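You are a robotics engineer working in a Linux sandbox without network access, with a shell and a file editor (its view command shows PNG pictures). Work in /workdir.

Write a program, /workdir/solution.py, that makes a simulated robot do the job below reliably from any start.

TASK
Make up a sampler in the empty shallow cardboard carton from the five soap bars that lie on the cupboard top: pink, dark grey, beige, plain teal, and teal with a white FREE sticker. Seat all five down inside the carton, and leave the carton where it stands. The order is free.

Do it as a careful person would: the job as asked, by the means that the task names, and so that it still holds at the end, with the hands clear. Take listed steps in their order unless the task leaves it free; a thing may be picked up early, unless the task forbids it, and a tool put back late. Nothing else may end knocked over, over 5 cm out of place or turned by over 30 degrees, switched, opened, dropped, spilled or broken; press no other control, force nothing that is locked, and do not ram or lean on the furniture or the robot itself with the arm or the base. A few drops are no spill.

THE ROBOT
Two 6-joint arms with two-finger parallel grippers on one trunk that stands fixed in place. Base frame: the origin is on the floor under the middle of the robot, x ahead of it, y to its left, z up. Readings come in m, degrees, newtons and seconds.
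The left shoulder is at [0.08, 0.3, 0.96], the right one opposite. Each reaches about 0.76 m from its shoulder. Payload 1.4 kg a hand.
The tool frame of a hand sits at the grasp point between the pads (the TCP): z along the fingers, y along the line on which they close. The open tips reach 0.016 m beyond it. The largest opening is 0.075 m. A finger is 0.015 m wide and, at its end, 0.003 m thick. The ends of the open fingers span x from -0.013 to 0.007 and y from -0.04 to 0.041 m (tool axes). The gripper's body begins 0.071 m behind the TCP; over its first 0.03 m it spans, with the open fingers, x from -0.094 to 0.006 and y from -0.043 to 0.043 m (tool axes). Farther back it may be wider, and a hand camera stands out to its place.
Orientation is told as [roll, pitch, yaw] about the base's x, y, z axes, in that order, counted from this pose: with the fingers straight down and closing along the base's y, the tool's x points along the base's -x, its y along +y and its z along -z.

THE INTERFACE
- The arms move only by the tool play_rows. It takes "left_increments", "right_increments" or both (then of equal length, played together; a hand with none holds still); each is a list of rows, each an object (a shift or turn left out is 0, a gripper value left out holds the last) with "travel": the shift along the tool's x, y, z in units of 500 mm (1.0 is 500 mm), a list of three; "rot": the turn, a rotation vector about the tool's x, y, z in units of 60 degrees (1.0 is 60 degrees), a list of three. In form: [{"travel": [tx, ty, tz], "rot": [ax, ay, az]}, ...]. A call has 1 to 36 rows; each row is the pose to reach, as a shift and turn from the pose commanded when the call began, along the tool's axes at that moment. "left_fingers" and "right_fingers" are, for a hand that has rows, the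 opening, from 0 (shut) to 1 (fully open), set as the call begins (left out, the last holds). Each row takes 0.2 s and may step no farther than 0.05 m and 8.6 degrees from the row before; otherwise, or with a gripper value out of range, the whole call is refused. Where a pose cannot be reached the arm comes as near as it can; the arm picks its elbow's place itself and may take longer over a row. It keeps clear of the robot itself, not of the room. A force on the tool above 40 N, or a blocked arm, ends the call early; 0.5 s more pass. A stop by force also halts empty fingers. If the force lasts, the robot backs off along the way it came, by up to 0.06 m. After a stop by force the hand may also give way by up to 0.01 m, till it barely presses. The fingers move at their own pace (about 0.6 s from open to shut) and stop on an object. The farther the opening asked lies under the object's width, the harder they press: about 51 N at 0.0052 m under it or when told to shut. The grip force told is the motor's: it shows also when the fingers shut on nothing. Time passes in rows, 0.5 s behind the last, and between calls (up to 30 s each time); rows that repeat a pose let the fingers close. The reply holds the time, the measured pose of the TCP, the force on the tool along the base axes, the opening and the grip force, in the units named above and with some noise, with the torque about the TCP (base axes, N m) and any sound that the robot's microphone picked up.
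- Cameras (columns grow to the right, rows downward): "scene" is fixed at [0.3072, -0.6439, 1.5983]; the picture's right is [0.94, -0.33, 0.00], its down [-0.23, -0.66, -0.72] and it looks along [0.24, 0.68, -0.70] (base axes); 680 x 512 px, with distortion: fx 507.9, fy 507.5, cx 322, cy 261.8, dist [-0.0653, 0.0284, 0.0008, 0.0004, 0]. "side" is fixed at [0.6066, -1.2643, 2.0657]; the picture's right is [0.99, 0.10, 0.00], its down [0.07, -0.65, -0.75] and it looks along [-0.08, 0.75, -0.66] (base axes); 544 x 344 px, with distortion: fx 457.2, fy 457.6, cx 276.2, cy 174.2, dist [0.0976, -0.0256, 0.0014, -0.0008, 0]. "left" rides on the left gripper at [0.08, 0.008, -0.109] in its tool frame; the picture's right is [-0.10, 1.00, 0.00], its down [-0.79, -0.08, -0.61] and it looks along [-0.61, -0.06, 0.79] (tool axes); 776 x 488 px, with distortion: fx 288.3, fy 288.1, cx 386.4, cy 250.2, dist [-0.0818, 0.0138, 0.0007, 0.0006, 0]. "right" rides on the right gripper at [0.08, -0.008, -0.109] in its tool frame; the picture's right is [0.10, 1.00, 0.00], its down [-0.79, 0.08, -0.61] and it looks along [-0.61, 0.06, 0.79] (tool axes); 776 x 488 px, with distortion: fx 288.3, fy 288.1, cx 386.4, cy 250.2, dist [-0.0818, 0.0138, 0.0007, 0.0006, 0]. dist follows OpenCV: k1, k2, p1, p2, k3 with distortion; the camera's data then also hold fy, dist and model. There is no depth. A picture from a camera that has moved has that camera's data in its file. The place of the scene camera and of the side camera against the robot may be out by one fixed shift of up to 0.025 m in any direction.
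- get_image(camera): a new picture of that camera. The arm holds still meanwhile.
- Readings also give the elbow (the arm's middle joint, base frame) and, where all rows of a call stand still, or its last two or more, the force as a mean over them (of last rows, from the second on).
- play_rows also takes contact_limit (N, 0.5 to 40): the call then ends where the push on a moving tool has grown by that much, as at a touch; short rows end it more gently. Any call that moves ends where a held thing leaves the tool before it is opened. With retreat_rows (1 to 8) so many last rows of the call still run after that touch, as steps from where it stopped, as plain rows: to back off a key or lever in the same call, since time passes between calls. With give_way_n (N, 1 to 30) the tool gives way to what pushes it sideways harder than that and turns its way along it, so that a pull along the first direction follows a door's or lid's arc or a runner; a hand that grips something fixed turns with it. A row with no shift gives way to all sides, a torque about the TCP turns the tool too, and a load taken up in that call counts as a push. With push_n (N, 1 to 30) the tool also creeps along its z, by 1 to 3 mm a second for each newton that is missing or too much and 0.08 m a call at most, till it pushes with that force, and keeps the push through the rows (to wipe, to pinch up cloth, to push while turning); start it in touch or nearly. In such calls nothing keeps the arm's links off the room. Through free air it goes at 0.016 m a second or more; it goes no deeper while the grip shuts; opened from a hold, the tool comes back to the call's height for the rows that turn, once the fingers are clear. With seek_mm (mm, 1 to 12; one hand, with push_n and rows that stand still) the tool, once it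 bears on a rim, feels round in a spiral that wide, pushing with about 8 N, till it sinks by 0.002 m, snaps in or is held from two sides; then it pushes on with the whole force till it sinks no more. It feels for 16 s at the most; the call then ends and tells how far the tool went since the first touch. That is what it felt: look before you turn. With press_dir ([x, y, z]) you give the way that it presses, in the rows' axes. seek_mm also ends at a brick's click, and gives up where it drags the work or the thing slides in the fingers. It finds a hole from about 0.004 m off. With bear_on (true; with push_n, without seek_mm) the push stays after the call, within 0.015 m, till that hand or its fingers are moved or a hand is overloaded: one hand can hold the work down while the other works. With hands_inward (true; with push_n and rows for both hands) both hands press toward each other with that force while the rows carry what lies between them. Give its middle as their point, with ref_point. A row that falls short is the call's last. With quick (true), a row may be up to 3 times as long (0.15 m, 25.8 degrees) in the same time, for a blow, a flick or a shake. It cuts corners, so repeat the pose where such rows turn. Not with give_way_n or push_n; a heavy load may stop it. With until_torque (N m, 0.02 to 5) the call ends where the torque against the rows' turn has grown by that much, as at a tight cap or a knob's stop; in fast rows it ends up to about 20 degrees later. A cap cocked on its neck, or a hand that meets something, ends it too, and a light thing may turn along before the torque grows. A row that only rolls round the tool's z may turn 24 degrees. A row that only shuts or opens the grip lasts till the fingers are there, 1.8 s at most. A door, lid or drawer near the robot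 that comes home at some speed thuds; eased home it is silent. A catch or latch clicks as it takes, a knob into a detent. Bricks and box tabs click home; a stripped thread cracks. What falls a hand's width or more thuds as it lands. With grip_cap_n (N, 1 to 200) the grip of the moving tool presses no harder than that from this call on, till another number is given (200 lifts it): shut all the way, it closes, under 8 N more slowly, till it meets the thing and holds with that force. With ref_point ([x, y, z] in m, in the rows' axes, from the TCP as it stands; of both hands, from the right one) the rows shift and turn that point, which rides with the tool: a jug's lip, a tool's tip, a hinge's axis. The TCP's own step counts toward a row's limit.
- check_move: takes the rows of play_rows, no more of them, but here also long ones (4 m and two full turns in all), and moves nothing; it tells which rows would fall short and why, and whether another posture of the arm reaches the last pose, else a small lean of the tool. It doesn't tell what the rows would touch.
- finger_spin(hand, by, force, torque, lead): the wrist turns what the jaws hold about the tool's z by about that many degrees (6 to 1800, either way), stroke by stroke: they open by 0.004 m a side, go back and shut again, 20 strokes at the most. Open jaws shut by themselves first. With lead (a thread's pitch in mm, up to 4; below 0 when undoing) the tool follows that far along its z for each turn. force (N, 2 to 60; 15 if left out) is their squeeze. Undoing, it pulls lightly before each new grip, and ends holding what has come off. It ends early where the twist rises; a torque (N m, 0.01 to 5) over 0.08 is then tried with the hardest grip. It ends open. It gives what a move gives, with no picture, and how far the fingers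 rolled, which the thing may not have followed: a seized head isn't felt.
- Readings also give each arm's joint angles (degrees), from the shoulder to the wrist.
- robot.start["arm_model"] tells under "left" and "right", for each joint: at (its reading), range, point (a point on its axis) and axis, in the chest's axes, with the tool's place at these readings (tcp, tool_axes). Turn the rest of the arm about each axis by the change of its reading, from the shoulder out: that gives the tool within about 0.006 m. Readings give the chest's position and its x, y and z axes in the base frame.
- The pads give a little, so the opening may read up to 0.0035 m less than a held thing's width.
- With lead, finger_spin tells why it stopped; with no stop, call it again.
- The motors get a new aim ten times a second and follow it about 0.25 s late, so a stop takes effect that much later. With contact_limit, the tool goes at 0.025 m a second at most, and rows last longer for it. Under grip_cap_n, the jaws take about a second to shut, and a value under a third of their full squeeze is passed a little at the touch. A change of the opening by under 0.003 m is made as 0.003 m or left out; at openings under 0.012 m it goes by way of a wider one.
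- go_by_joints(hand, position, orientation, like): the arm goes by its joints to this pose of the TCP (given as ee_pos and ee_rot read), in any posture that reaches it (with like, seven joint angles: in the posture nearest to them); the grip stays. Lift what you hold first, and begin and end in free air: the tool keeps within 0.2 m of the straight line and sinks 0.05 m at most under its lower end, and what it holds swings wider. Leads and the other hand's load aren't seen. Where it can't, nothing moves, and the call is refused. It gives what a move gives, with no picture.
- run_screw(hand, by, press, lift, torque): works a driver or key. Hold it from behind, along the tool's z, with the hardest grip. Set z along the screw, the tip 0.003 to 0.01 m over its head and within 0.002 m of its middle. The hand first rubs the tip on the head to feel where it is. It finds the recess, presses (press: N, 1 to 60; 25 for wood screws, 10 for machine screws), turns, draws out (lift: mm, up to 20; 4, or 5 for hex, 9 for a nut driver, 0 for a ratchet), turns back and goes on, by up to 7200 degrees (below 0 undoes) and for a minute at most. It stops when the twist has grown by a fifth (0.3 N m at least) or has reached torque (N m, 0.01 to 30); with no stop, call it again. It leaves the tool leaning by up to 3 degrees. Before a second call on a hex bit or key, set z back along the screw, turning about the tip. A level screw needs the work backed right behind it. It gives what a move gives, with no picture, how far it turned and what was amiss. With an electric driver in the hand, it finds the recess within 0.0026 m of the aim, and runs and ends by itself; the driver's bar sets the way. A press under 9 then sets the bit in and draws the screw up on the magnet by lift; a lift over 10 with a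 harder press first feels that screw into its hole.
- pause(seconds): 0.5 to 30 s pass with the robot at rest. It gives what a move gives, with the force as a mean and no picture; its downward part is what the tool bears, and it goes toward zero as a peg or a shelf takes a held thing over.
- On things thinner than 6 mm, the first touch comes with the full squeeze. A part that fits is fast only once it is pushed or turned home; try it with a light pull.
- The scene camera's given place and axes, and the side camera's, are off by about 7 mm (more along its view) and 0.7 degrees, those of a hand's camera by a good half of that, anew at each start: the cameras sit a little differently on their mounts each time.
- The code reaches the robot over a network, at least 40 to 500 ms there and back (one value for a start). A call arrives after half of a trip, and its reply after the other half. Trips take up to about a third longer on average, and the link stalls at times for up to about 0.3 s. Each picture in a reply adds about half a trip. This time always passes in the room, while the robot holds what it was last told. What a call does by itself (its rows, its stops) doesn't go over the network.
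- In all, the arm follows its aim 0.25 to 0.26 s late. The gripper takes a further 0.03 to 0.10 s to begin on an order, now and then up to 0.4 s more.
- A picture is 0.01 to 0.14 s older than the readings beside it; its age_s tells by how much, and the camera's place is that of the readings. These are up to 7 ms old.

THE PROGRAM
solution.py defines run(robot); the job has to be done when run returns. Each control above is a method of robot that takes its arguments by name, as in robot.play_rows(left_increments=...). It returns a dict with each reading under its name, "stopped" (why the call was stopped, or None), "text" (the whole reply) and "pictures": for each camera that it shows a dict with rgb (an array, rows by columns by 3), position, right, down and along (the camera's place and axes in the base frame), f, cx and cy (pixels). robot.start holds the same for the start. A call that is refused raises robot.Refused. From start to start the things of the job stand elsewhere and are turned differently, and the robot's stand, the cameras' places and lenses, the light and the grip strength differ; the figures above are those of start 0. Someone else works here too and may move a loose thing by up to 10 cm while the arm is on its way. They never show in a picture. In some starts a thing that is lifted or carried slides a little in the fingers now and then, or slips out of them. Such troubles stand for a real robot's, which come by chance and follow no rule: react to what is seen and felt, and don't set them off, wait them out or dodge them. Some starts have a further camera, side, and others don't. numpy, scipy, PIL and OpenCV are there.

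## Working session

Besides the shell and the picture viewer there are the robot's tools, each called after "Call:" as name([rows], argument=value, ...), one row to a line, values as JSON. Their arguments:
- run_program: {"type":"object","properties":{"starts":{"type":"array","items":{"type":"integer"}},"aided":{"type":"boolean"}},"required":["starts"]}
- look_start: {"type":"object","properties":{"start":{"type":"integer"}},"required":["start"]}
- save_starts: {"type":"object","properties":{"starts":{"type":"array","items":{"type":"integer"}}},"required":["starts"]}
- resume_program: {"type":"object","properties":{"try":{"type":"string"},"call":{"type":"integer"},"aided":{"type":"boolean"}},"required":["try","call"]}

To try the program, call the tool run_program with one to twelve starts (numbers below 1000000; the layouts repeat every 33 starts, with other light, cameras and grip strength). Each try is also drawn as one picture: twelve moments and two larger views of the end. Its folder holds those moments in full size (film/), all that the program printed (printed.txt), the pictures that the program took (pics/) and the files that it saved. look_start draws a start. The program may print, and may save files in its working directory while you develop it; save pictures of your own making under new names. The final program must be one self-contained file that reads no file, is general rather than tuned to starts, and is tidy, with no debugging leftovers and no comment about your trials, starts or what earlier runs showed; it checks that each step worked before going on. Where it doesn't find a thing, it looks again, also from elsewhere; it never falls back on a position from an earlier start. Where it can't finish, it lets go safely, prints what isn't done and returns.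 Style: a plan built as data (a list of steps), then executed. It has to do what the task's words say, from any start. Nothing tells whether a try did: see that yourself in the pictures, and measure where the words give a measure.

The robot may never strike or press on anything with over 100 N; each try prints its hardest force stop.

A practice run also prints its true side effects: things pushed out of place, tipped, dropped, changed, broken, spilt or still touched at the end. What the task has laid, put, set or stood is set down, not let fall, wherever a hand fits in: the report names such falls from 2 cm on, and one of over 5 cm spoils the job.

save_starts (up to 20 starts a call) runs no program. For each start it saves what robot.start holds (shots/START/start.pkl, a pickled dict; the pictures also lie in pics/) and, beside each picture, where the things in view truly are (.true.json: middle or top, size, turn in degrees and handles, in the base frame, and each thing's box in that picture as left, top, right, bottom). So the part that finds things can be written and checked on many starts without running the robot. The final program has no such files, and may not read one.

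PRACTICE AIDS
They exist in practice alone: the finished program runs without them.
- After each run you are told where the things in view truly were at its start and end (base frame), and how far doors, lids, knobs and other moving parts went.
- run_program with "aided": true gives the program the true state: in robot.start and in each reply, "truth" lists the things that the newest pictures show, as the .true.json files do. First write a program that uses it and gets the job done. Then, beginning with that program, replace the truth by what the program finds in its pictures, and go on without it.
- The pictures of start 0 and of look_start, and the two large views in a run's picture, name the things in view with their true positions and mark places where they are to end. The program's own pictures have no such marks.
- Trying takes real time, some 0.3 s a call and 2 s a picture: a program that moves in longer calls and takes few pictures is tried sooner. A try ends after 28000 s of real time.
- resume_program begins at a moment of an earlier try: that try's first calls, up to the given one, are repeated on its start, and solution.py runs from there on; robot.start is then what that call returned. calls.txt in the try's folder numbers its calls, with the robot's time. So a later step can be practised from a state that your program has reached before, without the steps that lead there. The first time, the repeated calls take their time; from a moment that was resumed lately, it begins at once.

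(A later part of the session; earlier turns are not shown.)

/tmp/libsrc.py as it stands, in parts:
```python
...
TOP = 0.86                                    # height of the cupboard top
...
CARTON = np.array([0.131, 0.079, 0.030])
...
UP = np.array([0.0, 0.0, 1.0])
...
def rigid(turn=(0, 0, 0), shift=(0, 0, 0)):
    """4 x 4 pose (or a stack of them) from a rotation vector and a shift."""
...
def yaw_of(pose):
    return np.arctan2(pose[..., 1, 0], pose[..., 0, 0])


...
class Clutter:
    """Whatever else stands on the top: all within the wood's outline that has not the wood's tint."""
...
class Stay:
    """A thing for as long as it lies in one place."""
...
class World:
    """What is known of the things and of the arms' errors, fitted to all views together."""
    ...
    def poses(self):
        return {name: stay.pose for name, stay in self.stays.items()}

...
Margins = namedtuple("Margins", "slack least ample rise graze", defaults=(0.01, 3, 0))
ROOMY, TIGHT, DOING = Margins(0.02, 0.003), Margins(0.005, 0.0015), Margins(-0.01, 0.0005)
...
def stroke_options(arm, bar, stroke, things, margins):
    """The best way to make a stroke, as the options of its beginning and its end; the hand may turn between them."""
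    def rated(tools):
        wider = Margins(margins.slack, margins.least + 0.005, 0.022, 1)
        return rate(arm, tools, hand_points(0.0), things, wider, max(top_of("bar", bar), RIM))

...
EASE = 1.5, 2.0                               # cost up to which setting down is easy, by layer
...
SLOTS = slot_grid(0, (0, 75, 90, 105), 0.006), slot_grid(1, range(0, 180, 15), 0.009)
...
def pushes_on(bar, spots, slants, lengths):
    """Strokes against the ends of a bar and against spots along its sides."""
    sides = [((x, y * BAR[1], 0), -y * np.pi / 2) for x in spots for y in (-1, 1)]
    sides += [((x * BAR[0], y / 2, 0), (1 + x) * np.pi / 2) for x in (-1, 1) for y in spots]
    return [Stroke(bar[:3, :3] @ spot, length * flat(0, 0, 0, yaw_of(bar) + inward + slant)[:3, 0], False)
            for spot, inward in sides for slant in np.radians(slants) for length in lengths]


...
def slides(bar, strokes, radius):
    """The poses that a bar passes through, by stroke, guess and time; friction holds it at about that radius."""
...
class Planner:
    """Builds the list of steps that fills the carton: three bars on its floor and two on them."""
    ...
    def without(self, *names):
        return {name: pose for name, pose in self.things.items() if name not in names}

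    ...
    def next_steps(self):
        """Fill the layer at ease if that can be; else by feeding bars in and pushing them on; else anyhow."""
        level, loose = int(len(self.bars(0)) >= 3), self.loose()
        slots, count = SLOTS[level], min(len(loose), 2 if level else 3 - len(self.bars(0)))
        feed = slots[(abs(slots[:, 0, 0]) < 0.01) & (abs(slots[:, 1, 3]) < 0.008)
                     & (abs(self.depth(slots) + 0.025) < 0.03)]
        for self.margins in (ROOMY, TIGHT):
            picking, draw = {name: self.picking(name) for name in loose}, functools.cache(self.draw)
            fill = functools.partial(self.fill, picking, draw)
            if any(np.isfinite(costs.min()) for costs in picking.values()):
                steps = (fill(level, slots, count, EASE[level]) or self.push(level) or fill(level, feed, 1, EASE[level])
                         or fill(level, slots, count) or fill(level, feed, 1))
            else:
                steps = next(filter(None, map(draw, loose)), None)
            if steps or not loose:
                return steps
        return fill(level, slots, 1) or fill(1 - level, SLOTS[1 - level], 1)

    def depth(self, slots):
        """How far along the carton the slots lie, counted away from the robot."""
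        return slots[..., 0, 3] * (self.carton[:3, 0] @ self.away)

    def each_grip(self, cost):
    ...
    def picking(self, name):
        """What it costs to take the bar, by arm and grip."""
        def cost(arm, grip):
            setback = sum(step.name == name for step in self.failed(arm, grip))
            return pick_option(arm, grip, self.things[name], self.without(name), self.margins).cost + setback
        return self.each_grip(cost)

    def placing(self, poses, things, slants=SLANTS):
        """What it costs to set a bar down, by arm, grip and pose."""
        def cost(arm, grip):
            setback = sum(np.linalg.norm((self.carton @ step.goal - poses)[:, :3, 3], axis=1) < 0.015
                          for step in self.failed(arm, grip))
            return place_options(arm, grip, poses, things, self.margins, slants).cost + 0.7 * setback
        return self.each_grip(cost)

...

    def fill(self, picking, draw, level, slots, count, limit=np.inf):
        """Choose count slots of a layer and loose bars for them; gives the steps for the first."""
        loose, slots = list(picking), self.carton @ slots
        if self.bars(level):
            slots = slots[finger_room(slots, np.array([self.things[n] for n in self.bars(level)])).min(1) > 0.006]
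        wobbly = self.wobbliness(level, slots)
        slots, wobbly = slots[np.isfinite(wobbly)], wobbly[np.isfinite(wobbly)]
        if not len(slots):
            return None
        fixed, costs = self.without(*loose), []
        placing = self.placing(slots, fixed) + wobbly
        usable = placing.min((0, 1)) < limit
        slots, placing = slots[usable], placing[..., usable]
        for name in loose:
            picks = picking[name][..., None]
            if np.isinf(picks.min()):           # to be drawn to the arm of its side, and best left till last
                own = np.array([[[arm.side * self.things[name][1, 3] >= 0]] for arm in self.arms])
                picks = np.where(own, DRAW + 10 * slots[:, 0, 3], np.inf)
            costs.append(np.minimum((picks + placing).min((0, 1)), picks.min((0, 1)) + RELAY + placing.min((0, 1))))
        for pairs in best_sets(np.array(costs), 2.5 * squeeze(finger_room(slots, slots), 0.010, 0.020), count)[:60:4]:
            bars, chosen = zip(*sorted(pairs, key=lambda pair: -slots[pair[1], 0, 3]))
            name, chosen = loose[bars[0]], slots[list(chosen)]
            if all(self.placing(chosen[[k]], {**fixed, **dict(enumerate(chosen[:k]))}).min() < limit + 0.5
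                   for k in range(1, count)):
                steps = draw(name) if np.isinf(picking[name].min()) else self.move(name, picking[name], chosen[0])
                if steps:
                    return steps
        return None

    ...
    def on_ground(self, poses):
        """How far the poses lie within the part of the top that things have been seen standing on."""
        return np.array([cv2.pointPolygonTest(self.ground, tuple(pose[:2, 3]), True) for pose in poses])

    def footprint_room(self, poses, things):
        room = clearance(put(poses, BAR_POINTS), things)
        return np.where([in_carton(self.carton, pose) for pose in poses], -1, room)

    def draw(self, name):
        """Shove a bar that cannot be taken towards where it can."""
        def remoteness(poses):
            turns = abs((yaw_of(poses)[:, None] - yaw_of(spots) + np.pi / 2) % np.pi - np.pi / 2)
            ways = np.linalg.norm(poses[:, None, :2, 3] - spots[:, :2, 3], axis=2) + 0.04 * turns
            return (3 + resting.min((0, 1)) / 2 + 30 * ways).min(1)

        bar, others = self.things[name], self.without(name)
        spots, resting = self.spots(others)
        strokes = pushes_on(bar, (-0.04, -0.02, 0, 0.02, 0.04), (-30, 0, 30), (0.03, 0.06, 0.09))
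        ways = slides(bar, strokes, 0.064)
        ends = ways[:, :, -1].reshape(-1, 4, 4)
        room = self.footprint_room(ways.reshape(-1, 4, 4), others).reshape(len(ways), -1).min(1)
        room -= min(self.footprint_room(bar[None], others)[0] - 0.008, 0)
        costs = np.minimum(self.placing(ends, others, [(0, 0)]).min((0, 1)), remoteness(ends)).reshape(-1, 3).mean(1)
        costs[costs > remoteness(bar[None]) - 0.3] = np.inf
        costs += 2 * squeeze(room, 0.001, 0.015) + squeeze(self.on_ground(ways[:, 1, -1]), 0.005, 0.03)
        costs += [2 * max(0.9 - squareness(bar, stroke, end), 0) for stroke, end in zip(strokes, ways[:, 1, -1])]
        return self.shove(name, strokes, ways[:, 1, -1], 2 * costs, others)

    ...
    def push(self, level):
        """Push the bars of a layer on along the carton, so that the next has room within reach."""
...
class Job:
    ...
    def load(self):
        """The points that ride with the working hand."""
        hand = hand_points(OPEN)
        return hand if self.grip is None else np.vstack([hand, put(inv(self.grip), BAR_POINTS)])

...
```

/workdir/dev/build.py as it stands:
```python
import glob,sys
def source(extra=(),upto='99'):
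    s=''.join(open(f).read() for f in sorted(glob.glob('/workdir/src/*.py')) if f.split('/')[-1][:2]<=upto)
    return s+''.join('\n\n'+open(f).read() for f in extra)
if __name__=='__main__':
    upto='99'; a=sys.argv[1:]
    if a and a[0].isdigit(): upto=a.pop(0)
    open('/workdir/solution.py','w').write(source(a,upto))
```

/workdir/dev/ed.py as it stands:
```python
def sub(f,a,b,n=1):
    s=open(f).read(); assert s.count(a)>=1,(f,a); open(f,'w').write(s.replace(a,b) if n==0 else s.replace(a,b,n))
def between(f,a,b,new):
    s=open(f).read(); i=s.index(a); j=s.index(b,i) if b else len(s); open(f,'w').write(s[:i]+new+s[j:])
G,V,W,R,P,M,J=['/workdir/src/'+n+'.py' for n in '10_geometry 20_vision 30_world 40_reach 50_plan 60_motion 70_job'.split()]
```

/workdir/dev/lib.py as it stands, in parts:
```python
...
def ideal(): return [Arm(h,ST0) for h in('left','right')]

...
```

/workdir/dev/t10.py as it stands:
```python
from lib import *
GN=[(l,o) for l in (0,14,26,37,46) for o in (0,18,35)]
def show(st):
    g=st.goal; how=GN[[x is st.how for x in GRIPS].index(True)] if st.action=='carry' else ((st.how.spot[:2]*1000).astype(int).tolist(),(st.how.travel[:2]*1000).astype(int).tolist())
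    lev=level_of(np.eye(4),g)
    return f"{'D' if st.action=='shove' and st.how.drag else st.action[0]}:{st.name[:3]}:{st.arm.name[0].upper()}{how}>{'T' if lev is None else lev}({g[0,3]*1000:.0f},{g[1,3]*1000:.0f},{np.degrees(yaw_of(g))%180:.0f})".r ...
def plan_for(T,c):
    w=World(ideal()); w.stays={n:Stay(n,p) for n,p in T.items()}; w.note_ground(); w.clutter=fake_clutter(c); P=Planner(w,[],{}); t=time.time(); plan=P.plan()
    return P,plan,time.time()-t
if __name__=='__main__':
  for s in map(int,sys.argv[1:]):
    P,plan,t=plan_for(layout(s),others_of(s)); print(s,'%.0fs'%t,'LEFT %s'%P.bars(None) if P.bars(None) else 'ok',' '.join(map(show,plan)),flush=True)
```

View /workdir/view/a.png

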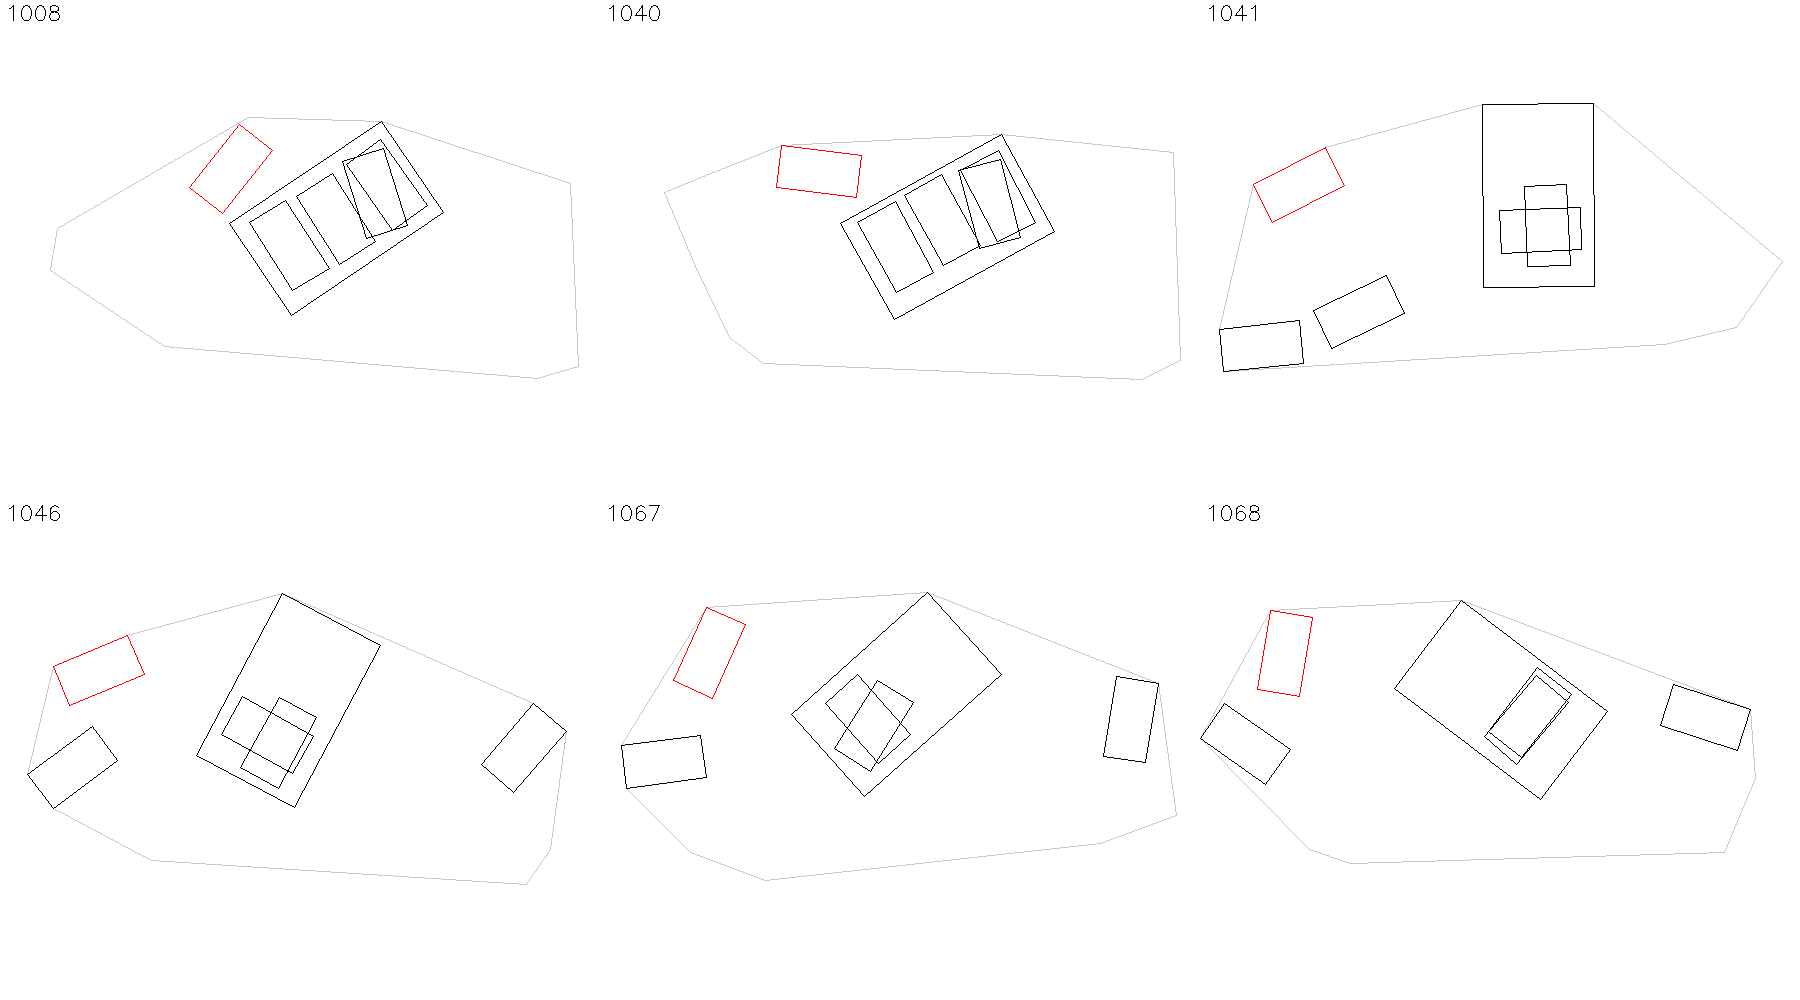

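```bash
cd /workdir/dev; export OMP_NUM_THREADS=1 OPENBLAS_NUM_THREADS=1; cat > t32.py <<'E'
from mc import *
np.set_printoptions(precision=2,suppress=True,linewidth=200)
def restore(seed):
    T,g,d=pickle.load(open('cache/mc%d.pkl'%seed,'rb')); w=World(ideal()); w.stays={n:Stay(n,p) for n,p in T.items()}; w.ground=g
    k=Clutter.__new__(Clutter); k.distances=d[0]; w.clutter={k:rigid(shift=(TOP+CARTON[2])*UP)}; return T,w
if __name__=='__main__':
  for seed in map(int,sys.argv[1:]):
    T,w=restore(seed); P=Planner(w,[],{}); P.margins=TIGHT; name='plain teal'; bar=T[name]; others=P.without(name)
    spots,resting=P.spots(others)
    def remoteness(poses):
        turns = abs((yaw_of(poses)[:, None] - yaw_of(spots) + np.pi / 2) % np.pi - np.pi / 2)
        ways = np.linalg.norm(poses[:, None, :2, 3] - spots[:, :2, 3], axis=2) + 0.04 * turns
        return (3 + resting.min((0, 1)) / 2 + 30 * ways).min(1)
    print(seed,bar[:2,3],np.degrees(yaw_of(bar)),'rem',remoteness(bar[None]))
    strokes=pushes_on(bar,(-.05,-.04,-.02,0,.02,.04,.05),(-45,-30,0,30,45),(.03,.06,.09)); out=[]
    for st in strokes:
        e=slides(bar,[st],.064)[0,1,-1]; rem=remoteness(e[None])[0]
        if rem>remoteness(bar[None])+.5: continue
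        for arm in P.arms:
            c=stroke_options(arm,bar,st,others,TIGHT)[0].cost
            if np.isfinite(c):
                room=P.footprint_room(e[None],others)[0]; pl=P.placing(e[None],others,[(0,0)]).min()
                out.append((pl,rem,c,arm.name,(st.spot@bar[:3,:3]*1000)[:2].round(),(st.travel[:2]*1000).round(),(e[:2,3]*1000).round(),round(np.degrees(yaw_of(e))%180),'room',round(room*1000),'ground',round(P.on_ground(e[None])[0]*1000)))
    print(len(out),'feasible'); 
    for o in sorted(out,key=lambda o:(o[0],o[1]))[:12]: print('   %.1f %.1f %.1f'%o[:3],*o[3:])
E
python3 t32.py 1008 1040
```

```text
1008 [0.72 0.1 ] -38.268255320843025 rem [5.12]
22 feasible
   inf 4.6 1.1 left [-50.  30.] [-89. -11.] [661. 109.] 176 room -1 ground 100
   inf 4.7 1.1 left [-40.  30.] [-89. -11.] [659. 104.] 177 room 1 ground 103
   inf 4.8 1.1 left [-50.  30.] [-60.  -7.] [684. 105.] 166 room 0 ground 82
   inf 4.9 1.1 left [-40.  30.] [-60.  -7.] [682. 101.] 166 room 0 ground 85
   inf 4.9 1.1 left [-50.  30.] [-30.  -4.] [704. 101.] 154 room 0 ground 66
   inf 5.0 1.1 left [-40.  30.] [-30.  -4.] [703.  99.] 154 room 0 ground 68
   inf 5.1 1.3 left [-20.  30.] [-30.  -4.] [700.  95.] 153 room 0 ground 73
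   inf 5.1 1.3 left [-20.  30.] [-89. -11.] [654.  93.] 176 room -4 ground 114
   inf 5.1 1.1 left [-50.  30.] [-84. -33.] [669.  90.] 180 room -9 ground 103
   inf 5.1 1.2 left [-20.  30.] [-60.  -7.] [677.  93.] 165 room 0 ground 93
   inf 5.2 1.1 left [-50.  30.] [-28. -11.] [707.  94.] 155 room 0 ground 68
   inf 5.2 1.1 left [-40.  30.] [-28. -11.] [705.  92.] 155 room -1 ground 70
1040 [0.72 0.12] 82.66085301870827 rem [5.09]
57 feasible
   inf 3.6 2.7 left [ 50. -31.] [-72.  55.] [684. 158.] 121 room 39 ground 72
   inf 4.0 2.7 left [ 50. -31.] [-55.  71.] [697. 174.] 117 room 50 ground 54
   inf 4.0 2.8 left [ 50. -31.] [-60.   8.] [682. 112.] 107 room 4 ground 77
   inf 4.1 2.8 left [ 50. -31.] [-89.  11.] [666. 115.] 121 room 3 ground 94
   inf 4.2 2.8 left [ 50. -31.] [-37.  47.] [705. 152.] 107 room 43 ground 53
   inf 4.3 2.8 left [ 50. -31.] [-48.  36.] [696. 141.] 109 room 31 ground 63
   inf 4.3 2.9 left [ 50. -31.] [-30.   4.] [700. 113.] 95 room 10 ground 60
   inf 4.4 0.9 left [58. 25.] [-71. -55.] [682.  86.] 122 room 2 ground 79
   inf 4.5 2.9 left [ 50. -31.] [-24.  18.] [707. 127.] 96 room 24 ground 52
   inf 4.5 0.9 left [58. 25.] [-47. -37.] [697.  93.] 109 room 9 ground 64
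   inf 4.5 0.9 left [57. 20.] [-71. -55.] [683.  82.] 122 room 0 ground 78
   inf 4.6 0.9 left [57. 20.] [-47. -37.] [697.  91.] 108 room 7 ground 64
```

```bash
cd /workdir/dev; export OMP_NUM_THREADS=1 OPENBLAS_NUM_THREADS=1; cat > t33.py <<'E'
from t32 import *
for seed in map(int,sys.argv[1:]):
    T,w=restore(seed); c=T['carton']; w.stays={'carton':Stay('carton',c)}
    print(seed,c[:2,3],np.degrees(yaw_of(c)))
    P=Planner(w,[],{}); sg=c[:3,0]@P.away
    for d in np.arange(-.065,-.01,.006):
        slots=SLOTS[0][(abs(SLOTS[0][:,0,0])<.01)]; slots=slots[abs(P.depth(slots)-d)<.003]; out=[]
        for P.margins in (ROOMY,TIGHT):
            P.things={'carton':c}; pl=P.placing(c@slots,P.things).min((0,1)); out.append('place %s'%pl)
        slot=slots[len(slots)//2]
        for P.margins in (ROOMY,TIGHT,Margins(0,-.002)):
            P.things={'carton':c,'pink':c@slot}; st=P.push(0)
            out.append('push '+(show(st[0])+' %.1f'%stroke_options(st[0].arm,c@slot,st[0].how,{'carton':c},P.margins)[0].cost if st else '-'))
        print('  %.0f'%(P.depth(slot)*1000),*out,flush=True)
E
(python3 t33.py 1041 1046 > /tmp/a.txt &); python3 t33.py 1067 1068 > /tmp/b.txt; sleep 15; cat /tmp/a.txt /tmp/b.txt
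```

```text
1041 [ 0.68 -0.05] 0.43088864737961463
  -64 place [inf inf inf inf inf] place [inf inf inf inf inf] push - push - push -
  -58 place [inf inf inf inf inf] place [ inf 2.93  inf  inf  inf] push - push - push s:pin:R([-30,0],[39,0])>0(-18,-0,90) 4.6
  -53 place [ inf 2.59 2.59 2.59 2.59] place [ inf 1.98 1.98 1.98 1.98] push - push - push s:pin:R([-30,0],[39,0])>0(-13,-0,90) 4.3
  -47 place [ inf 2.9  1.15 1.25 2.27] place [ inf 2.17 1.03 1.11 1.79] push - push s:pin:R([-30,0],[29,0])>0(-17,-0,90) 5.1 push s:pin:R([-30,0],[39,0])>0(-7,-0,90) 3.2
  -41 place [ inf  inf  inf 1.74  inf] place [ inf 2.58  inf 1.49 2.29] push s:pin:R([-30,0],[29,0])>0(-11,-0,90) 5.7 push s:pin:R([-30,0],[39,0])>0(-1,-0,90) 3.4 push s:pin:R([-30,0],[39,0])>0(-1,-0,90) 2.7
  -35 place [inf inf inf inf inf] place [inf inf inf inf inf] push s:pin:R([-30,0],[39,0])>0(5,-0,90) 3.4 push s:pin:R([-30,0],[39,0])>0(5,-0,90) 2.7 push s:pin:R([-30,0],[39,0])>0(5,-0,90) 2.1
  -29 place [inf inf inf inf inf] place [inf inf inf inf inf] push s:pin:R([-30,0],[39,0])>0(11,-0,90) 2.3 push s:pin:R([-30,0],[39,0])>0(11,-0,90) 2.0 push s:pin:R([-30,0],[39,0])>0(11,-0,90) 1.7
  -23 place [inf inf inf inf inf] place [inf inf inf inf inf] push s:pin:R([-30,0],[39,0])>0(17,-0,90) 1.7 push s:pin:R([-30,0],[39,0])>0(17,-0,90) 1.5 push s:pin:R([-30,0],[39,0])>0(17,-0,90) 1.3
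  -18 place [inf inf inf inf inf] place [inf inf inf inf inf] push s:pin:R([-30,0],[39,0])>0(22,-0,90) 1.6 push s:pin:R([-30,0],[39,0])>0(22,-0,90) 1.5 push s:pin:R([-30,0],[39,0])>0(22,-0,90) 1.3
  -12 place [inf inf inf inf inf] place [inf inf inf inf inf] push s:pin:R([-30,0],[29,0])>0(18,-0,90) 1.3 push s:pin:R([-30,0],[39,0])>0(28,-0,90) 1.8 push s:pin:R([-30,0],[39,0])>0(28,-0,90) 1.5
1046 [0.68 0.02] -27.839205341787174
  -64 place [inf inf inf inf inf] place [2.51 2.31 2.51 2.54 2.86] push - push - push s:pin:R([-26,14],[35,-18])>0(-24,-0,90) 4.9
  -58 place [inf inf inf inf inf] place [2.15 0.91 0.89 1.05 2.  ] push s:pin:R([-26,14],[17,-9])>0(-38,-0,90) 6.4 push s:pin:R([-26,14],[35,-18])>0(-18,-0,90) 5.8 push s:pin:R([-26,14],[35,-18])>0(-18,-0,90) 4.6
  -53 place [ inf 2.59 2.59 1.   2.51] place [ inf 1.34 0.8  0.81 1.95] push - push s:pin:R([-26,14],[35,-18])>0(-13,-0,90) 5.7 push s:pin:R([-26,14],[35,-18])>0(-13,-0,90) 4.5
  -47 place [ inf  inf  inf 1.16 2.17] place [ inf 1.34 0.97 0.97 1.7 ] push - push s:pin:R([-26,14],[35,-18])>0(-7,-0,90) 4.8 push s:pin:R([-26,14],[35,-18])>0(-7,-0,90) 3.9
  -41 place [ inf  inf  inf 1.23 2.25] place [ inf 1.34 0.98 1.02 1.77] push - push s:pin:R([-26,14],[35,-18])>0(-1,-0,90) 5.2 push s:pin:L([-26,14],[35,-18])>0(-1,-0,90) 2.8
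  -35 place [ inf  inf  inf 1.24 2.47] place [ inf 1.34 0.98 1.07 1.95] push - push s:pin:L([-26,14],[35,-18])>0(5,-0,90) 2.8 push s:pin:L([-26,14],[35,-18])>0(5,-0,90) 2.2
  -29 place [ inf  inf  inf 1.35  inf] place [ inf 2.62 1.08 1.16  inf] push s:pin:L([-26,14],[35,-18])>0(11,-0,90) 2.7 push s:pin:L([-26,14],[35,-18])>0(11,-0,90) 2.4 push s:pin:L([-26,14],[35,-18])>0(11,-0,90) 1.9
  -23 place [ inf  inf  inf 1.61  inf] place [ inf 2.63 3.33 1.38  inf] push s:pin:L([-26,14],[35,-18])>0(17,-0,90) 2.0 push s:pin:L([-26,14],[35,-18])>0(17,-0,90) 1.8 push s:pin:L([-26,14],[35,-18])>0(17,-0,90) 1.5
  -18 place [inf inf inf inf inf] place [inf inf inf inf inf] push s:pin:L([-26,14],[35,-18])>0(22,-0,90) 1.6 push s:pin:L([-26,14],[35,-18])>0(22,-0,90) 1.4 push s:pin:L([-26,14],[35,-18])>0(22,-0,90) 1.3
  -12 place [inf inf inf inf inf] place [inf inf inf inf inf] push s:pin:L([-26,14],[26,-14])>0(18,-0,90) 1.4 push s:pin:L([-26,14],[26,-14])>0(18,-0,90) 1.3 push s:pin:L([-26,14],[35,-18])>0(28,-0,90) 1.7
1067 [0.69 0.01] -48.06938939232439
  -64 place [inf inf inf inf inf] place [inf inf inf inf inf] push - push - push -
  -58 place [inf inf inf inf inf] place [ inf 2.43 2.48  inf  inf] push - push - push -
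  -53 place [inf inf inf inf inf] place [ inf 1.34 1.21  inf  inf] push - push - push s:pin:R([-20,22],[20,-22])>0(-23,-0,90) 6.3
  -47 place [inf inf inf inf inf] place [inf inf inf inf inf] push - push - push s:pin:R([-20,22],[26,-29])>0(-7,-0,90) 5.0
  -41 place [inf inf inf inf inf] place [inf inf inf inf inf] push - push s:pin:L([-20,22],[20,-22])>0(-11,0,90) 6.5 push s:pin:L([-20,22],[26,-29])>0(-1,-0,90) 3.6
  -35 place [inf inf inf inf inf] place [inf inf inf inf inf] push - push s:pin:L([-20,22],[8,-8])>0(-23,-0,90) 5.7 push s:pin:L([-20,22],[26,-29])>0(5,0,90) 2.7
  -29 place [inf inf inf inf inf] place [inf inf inf inf inf] push s:pin:L([-20,22],[26,-29])>0(11,0,90) 4.5 push s:pin:L([-20,22],[26,-29])>0(11,0,90) 3.6 push s:pin:L([-20,22],[26,-29])>0(11,0,90) 2.7
  -23 place [inf inf inf inf inf] place [inf inf inf inf inf] push s:pin:L([-20,22],[26,-29])>0(17,0,90) 3.2 push s:pin:L([-20,22],[26,-29])>0(17,0,90) 2.8 push s:pin:L([-20,22],[26,-29])>0(17,0,90) 2.2
  -18 place [inf inf inf inf inf] place [inf inf inf inf inf] push s:pin:L([-20,22],[26,-29])>0(22,0,90) 3.1 push s:pin:L([-20,22],[26,-29])>0(22,0,90) 2.7 push s:pin:L([-20,22],[26,-29])>0(22,0,90) 2.3
  -12 place [inf inf inf inf inf] place [inf inf inf inf inf] push s:pin:L([-20,22],[20,-22])>0(18,-0,90) 2.3 push s:pin:L([-20,22],[20,-22])>0(18,-0,90) 2.1 push s:pin:L([-20,22],[20,-22])>0(18,-0,90) 1.8
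1068 [ 0.68 -0.  ] -127.13690789570357
  -64 place [inf inf inf inf inf] place [2.51 0.81 0.88 3.1   inf] push - push - push -
  -58 place [inf inf inf inf inf] place [2.15 1.06 0.8  2.8  2.35] push - push - push s:pin:L([-18,-24],[24,31])>0(18,0,90) 6.0
  -53 place [ inf  inf  inf 2.59  inf] place [ inf 1.06 0.99 1.99 2.5 ] push - push s:pin:L([-18,-24],[18,23])>0(23,-0,90) 6.5 push s:pin:L([-18,-24],[24,31])>0(13,-0,90) 6.0
  -47 place [ inf  inf  inf 1.47 2.65] place [ inf 1.34 1.01 1.26 2.11] push - push s:pin:R([-18,-24],[7,9])>0(35,0,90) 5.4 push s:pin:R([-18,-24],[12,15])>0(27,0,90) 4.2
  -41 place [inf inf inf inf inf] place [ inf 1.34 1.17 2.14  inf] push - push s:pin:R([-18,-24],[24,31])>0(1,0,90) 5.4 push s:pin:R([-18,-24],[24,31])>0(1,0,90) 3.4
  -35 place [inf inf inf inf inf] place [ inf 1.34 1.18  inf  inf] push s:pin:R([-18,-24],[24,31])>0(-5,0,90) 5.5 push s:pin:R([-18,-24],[24,31])>0(-5,0,90) 4.2 push s:pin:R([-18,-24],[24,31])>0(-5,0,90) 2.8
  -29 place [inf inf inf inf inf] place [ inf 1.34 1.2   inf  inf] push s:pin:R([-18,-24],[24,31])>0(-11,0,90) 3.4 push s:pin:R([-18,-24],[24,31])>0(-11,0,90) 3.0 push s:pin:R([-18,-24],[24,31])>0(-11,0,90) 2.4
  -23 place [inf inf inf inf inf] place [ inf  inf 1.23  inf  inf] push s:pin:R([-18,-24],[24,31])>0(-17,-0,90) 3.0 push s:pin:R([-18,-24],[24,31])>0(-17,-0,90) 2.6 push s:pin:R([-18,-24],[24,31])>0(-17,-0,90) 2.1
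  -18 place [inf inf inf inf inf] place [inf inf inf inf inf] push s:pin:R([-18,-24],[24,31])>0(-22,0,90) 3.0 push s:pin:R([-18,-24],[24,31])>0(-22,0,90) 2.6 push s:pin:R([-18,-24],[24,31])>0(-22,0,90) 2.2
  -12 place [inf inf inf inf inf] place [inf inf inf inf inf] push s:pin:R([-18,-24],[18,23])>0(-18,0,90) 2.1 push s:pin:R([-18,-24],[18,23])>0(-18,0,90) 1.9 push s:pin:R([-18,-24],[18,23])>0(-18,0,90) 1.6
```

```bash
cd /workdir/dev; export OMP_NUM_THREADS=1 OPENBLAS_NUM_THREADS=1; cp -r ../src /tmp/src_v8; python3 - <<'E'
from ed import *
sub(R,'wider = Margins(margins.slack, margins.least + 0.005, 0.022, 1)','wider = Margins(margins.slack, 2 * margins.least + 0.002, 0.022, 1)')
sub(P,'''            fill = functools.partial(self.fill, picking, draw)
            if any(np.isfinite(costs.min()) for costs in picking.values()):
                steps = (fill(level, slots, count, EASE[level]) or self.push(level) or fill(level, feed, 1, EASE[level])
                         or fill(level, slots, count) or fill(level, feed, 1))
''','''            fill = functools.partial(self.fill, picking, draw)
            feed = functools.partial(fill, level, inlet, 1, lure=30)
            if any(np.isfinite(costs.min()) for costs in picking.values()):
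                steps = (fill(level, slots, count, EASE[level]) or self.push(level) or feed(EASE[level])
                         or fill(level, slots, count) or feed())
''')
sub(P,'''        feed = slots[(abs(slots[:, 0, 0]) < 0.01) & (abs(slots[:, 1, 3]) < 0.008)
                     & (abs(self.depth(slots) + 0.025) < 0.03)]
''','''        inlet = slots[(abs(slots[:, 0, 0]) < 0.01) & (abs(slots[:, 1, 3]) < 0.008)
                      & (abs(self.depth(self.carton @ slots) + 0.025) < 0.03)]
''')
sub(P,'''    def depth(self, slots):
        """How far along the carton the slots lie, counted away from the robot."""
        return slots[..., 0, 3] * (self.carton[:3, 0] @ self.away)
''','''    def depth(self, poses):
        """How far along the carton the poses lie, counted from its middle and away from the robot."""
        return (poses - self.carton)[..., :3, 3] @ self.away
''')
sub(P,'''count, limit=np.inf):
        """Choose count slots of a layer and loose bars for them; gives the steps for the first."""''','''count, limit=np.inf, lure=0):
        """Choose count slots of a layer (with lure, far ones) and bars for them; gives the steps for the first."""''')
sub(P,'''slots, placing = slots[usable], placing[..., usable]''','''slots, placing = slots[usable], (placing - lure * self.depth(slots))[..., usable]''')
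sub(P,'''        strokes = pushes_on(bar, (-0.04, -0.02, 0, 0.02, 0.04), (-30, 0, 30), (0.03, 0.06, 0.09))
''','''        far_out = (-0.05, 0.05) * (self.margins is TIGHT)
        strokes = pushes_on(bar, (-0.04, -0.02, 0, 0.02, 0.04, *far_out), (-30, 0, 30), (0.03, 0.06, 0.09))
''')
E
cat lib.py | head -20; (python3 mc.py v 1008 1040 1041 > /tmp/a.txt &); python3 mc.py v 1046 1067 1068 > /tmp/b.txt; sleep 10; cat /tmp/a.txt /tmp/b.txt | cut -c1-600
```

```text
import build
open('/tmp/libsrc.py','w').write(build.source())
exec(compile(build.source(),'/tmp/libsrc.py','exec'))
import pickle,time,sys
np.set_printoptions(precision=2,suppress=True,linewidth=200)
def truth_poses(tr):
    bars=[t for t in tr if t['name']=='soap bar']; k=dict(zip(NAMES[:4],bars))
    for t in tr:
        if t['name']=='soap carton': k['carton']=t
        if t['name']=='stickered soap bar': k['stickered teal']=t
    return {n:flat(*t['centre'][:2],TOP+(CARTON if n=='carton' else BAR)[2],np.radians(t['yaw'])) for n,t in k.items()}
def perr(a,b):
    return np.r_[(a[:3,3]-b[:3,3])*1000,(np.degrees(yaw_of(a)-yaw_of(b))+90)%180-90]
import json,glob
def layout(s):
    out={}
    for f in sorted(glob.glob(f'/workdir/shots/{s}/pics/*.true.json'),key=lambda f:'scene' not in f):
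        for t in json.load(open(f))['things']: out[(t['name'],tuple(t['centre']))]=t
    T=list(out.values()); bars=[t for t in T if t['name']=='soap bar']
    right=[t for t in bars if t['centre'][1]<0]; left=sorted([t for t in bars if t['centre'][1]>0],key=lambda t:t['centre'][0])
1008 L4 carton(653,-52|124) 13s max4s 8 FAIL ['plain teal']  c:pin:L(37,0)>T(256,-0,116) c:pin:R(46,0)>0(-82,-0,90) c:dar:R(46,18)>0(-6,0,90) c:sti:R(46,0)>0(82,-7,90) s:bei:L([29,53],[-14,-88])>T(270,-81,119) c:bei:L(37,0)>T(239,-25,96) c:bei:R(46,18)>1(-62,0,75) s:pla:L([-2,50],[-29,-5])>T(86,-137,19)
1040 L4 carton(640,-68|119) 12s max2s 9 ok tight c:pin:L(37,0)>T(263,3,101) c:pin:R(46,0)>0(-82,0,90) c:dar:R(37,35)>0(-0,-7,90) c:sti:R(37,35)>0(82,-7,90) c:bei:L(37,0)>T(248,-23,101) c:bei:R(46,18)>1(-71,0,75) !s:pla:L([36,45],[-71,54])>T(176,-148,2) s:pla:L([12,48],[-27,-11])>T(173,-120,5) c:pla:L(46,35)>1(47,0,180)
1041 L17 carton(685,-55|0) 27s max6s 18 ok tight c:dar:R(46,0)>0(-47,0,90) !s:dar:R([-30,-1],[39,1])>0(-9,-2,92) s:dar:R([-32,-6],[39,3])>0(28,2,88) s:dar:R([-30,0],[39,0])>0(63,4,91) s:dar:R([-30,0],[29,0])>0(85,2,88) s:dar:R([-33,-26],[11,1])>0(89,7,90) c:sti:R(46,0)>0(-47,0,90) s:sti:R([-30,0],[39,0])>0(-7,-4,89) s:sti:R([-30,0],[19,1])>0(13,-3,91) s:sti:R([-30,-4],[11,3])>0(22,-2,90) c:pin:L(14,0)>T(-174,136,180) c:pin:R(46,0)>0(-53,-0,90) c:bei:L(37,0)>T(-173,256,60) c:bei:R(46,35)>1(-47,7,90) s:pla:L([8,49],[-53,-27])>T(-16,315,140) s:bei:R([-30,7],[39,-8])>1(-2,-4,90) s:bei:R([-30,-7],[
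1046 L0 carton(678,16|-28) 22s max5s 18 ok tight c:dar:R(46,18)>0(-29,7,90) !s:dar:L([-26,14],[34,-19])>0(5,3,89) s:dar:L([-26,14],[17,-9])>0(21,3,88) s:dar:L([-26,14],[35,-19])>0(59,1,89) s:dar:L([-27,13],[28,-10])>0(84,2,92) s:dar:L([-21,29],[11,-4])>0(90,-0,89) c:sti:R(46,18)>0(-29,7,90) s:sti:L([-26,15],[34,-20])>0(9,-2,87) s:sti:L([-25,16],[8,-8])>0(16,-6,90) s:sti:L([-29,10],[10,-6])>0(21,-3,90) c:pin:L(37,0)>T(-261,70,88) c:pin:R(46,18)>0(-53,7,90) c:bei:L(37,0)>T(-235,84,88) c:bei:R(46,35)>1(-19,7,90) s:pla:L([12,48],[-55,-23])>T(-109,222,163) s:bei:L([-22,22],[29,-27])>1(23,-2,88) c:p
1067 L0 carton(687,5|-48) 7s max4s 2 FAIL ['beige', 'plain teal', 'stickered teal'] tight !c:dar:R(46,0)>0(-53,0,90) !c:pin:L(46,0)>1(-52,-9,15)
1068 L0 carton(679,-1|-127) 27s max4s 18 ok tight c:dar:R(46,18)>0(47,7,90) !s:dar:R([-9,-31],[4,11])>0(33,7,91) !s:dar:R([-12,-28],[14,37])>0(-3,-2,86) s:dar:R([-18,-24],[13,14])>0(-18,-4,88) s:dar:R([-19,-23],[25,30])>0(-55,-1,88) s:dar:R([-18,-24],[20,22])>0(-82,-0,90) s:dar:R([-1,-40],[5,10])>0(-89,-6,90) c:pin:L(37,0)>T(-40,-280,7) c:pin:R(46,18)>0(47,7,90) !s:pin:R([-10,-29],[11,27])>0(19,1,92) s:pin:R([-14,-29],[22,33])>0(-16,-3,87) s:pin:R([-20,-23],[3,11])>0(-23,-4,90) c:bei:L(37,0)>T(-40,-280,7) c:bei:R(46,18)>0(53,7,90) c:pla:L(46,35)>1(-19,0,90) s:sti:R([22,-28],[-57,18])>T(260,103
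```

```bash
cd /workdir/dev; export OMP_NUM_THREADS=1 OPENBLAS_NUM_THREADS=1; (timeout 1500 python3 mc2.py 0 150 > /tmp/a.txt 2>&1 &); timeout 1500 python3 mc2.py 150 300 > /tmp/b.txt 2>&1; sleep 20; cat /tmp/a.txt /tmp/b.txt | cut -c1-200
```

```text
61 L8 carton (500,-40|90) plain teal (757,68|171) -> (742,62|159) 2 FAIL 3s
ok 0.9933333333333333 strokes [102  37   8   1   0   2] drags 0
153 L13 carton (577,5|160) plain teal (795,264|69) -> (813,308|51) 1 FAIL 3s
165 L11 carton (536,31|179) plain teal (753,135|155) -> (753,135|155) 0 FAIL 1s
217 L14 carton (500,10|90) plain teal (655,83|62) -> (655,83|62) 0 FAIL 4s
ok 0.98 strokes [106  37   4   2   1] drags 0
```

```bash
cd /workdir/dev; export OMP_NUM_THREADS=1 OPENBLAS_NUM_THREADS=1; (timeout 570 python3 mc.py 1100 1140 > /tmp/a.txt 2>&1 &) ; timeout 570 python3 mc.py 1140 1180 > /tmp/b.txt 2>&1; sleep 3; cat /tmp/a.txt /tmp/b.txt | wc -l; grep -h 'FAIL\|tight' /tmp/a.txt /tmp/b.txt | cut -c1-400
```

```text
79
1114 L17 carton(710,-61|77) 11s max1s 15 ok tight 
1153 L0 carton(680,24|141) 28s max6s 19 ok tight 
1166 L0 carton(676,36|-89) 10s max2s 6 FAIL ['plain teal'] tight c:pin:L(46,18)>0(0,7,90) !c:bei:L(46,0)>0(-76,0,90) !c:dar:R(46,35)>1(18,-0,105) !c:sti:R(26,35)>T(233,-170,29) !c:sti:L(46,35)>1(-75,-0,90) s:pla:L([0,-50],[-47,36])>T(-300,32,119)
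1169 L18 carton(511,-33|-100) 28s max15s 5 FAIL ['plain teal']  c:dar:R(26,0)>0(-82,7,90) c:pin:L(37,0)>0(0,7,90) c:sti:R(26,0)>0(82,7,90) c:bei:L(37,0)>1(-71,0,105) s:pla:L([50,2],[-27,-12])>T(-133,140,60)
```

```bash
cd /workdir/dev; python3 build.py logx.py; awk 'length>120' ../src/*.py
```

```text
(no output)
```

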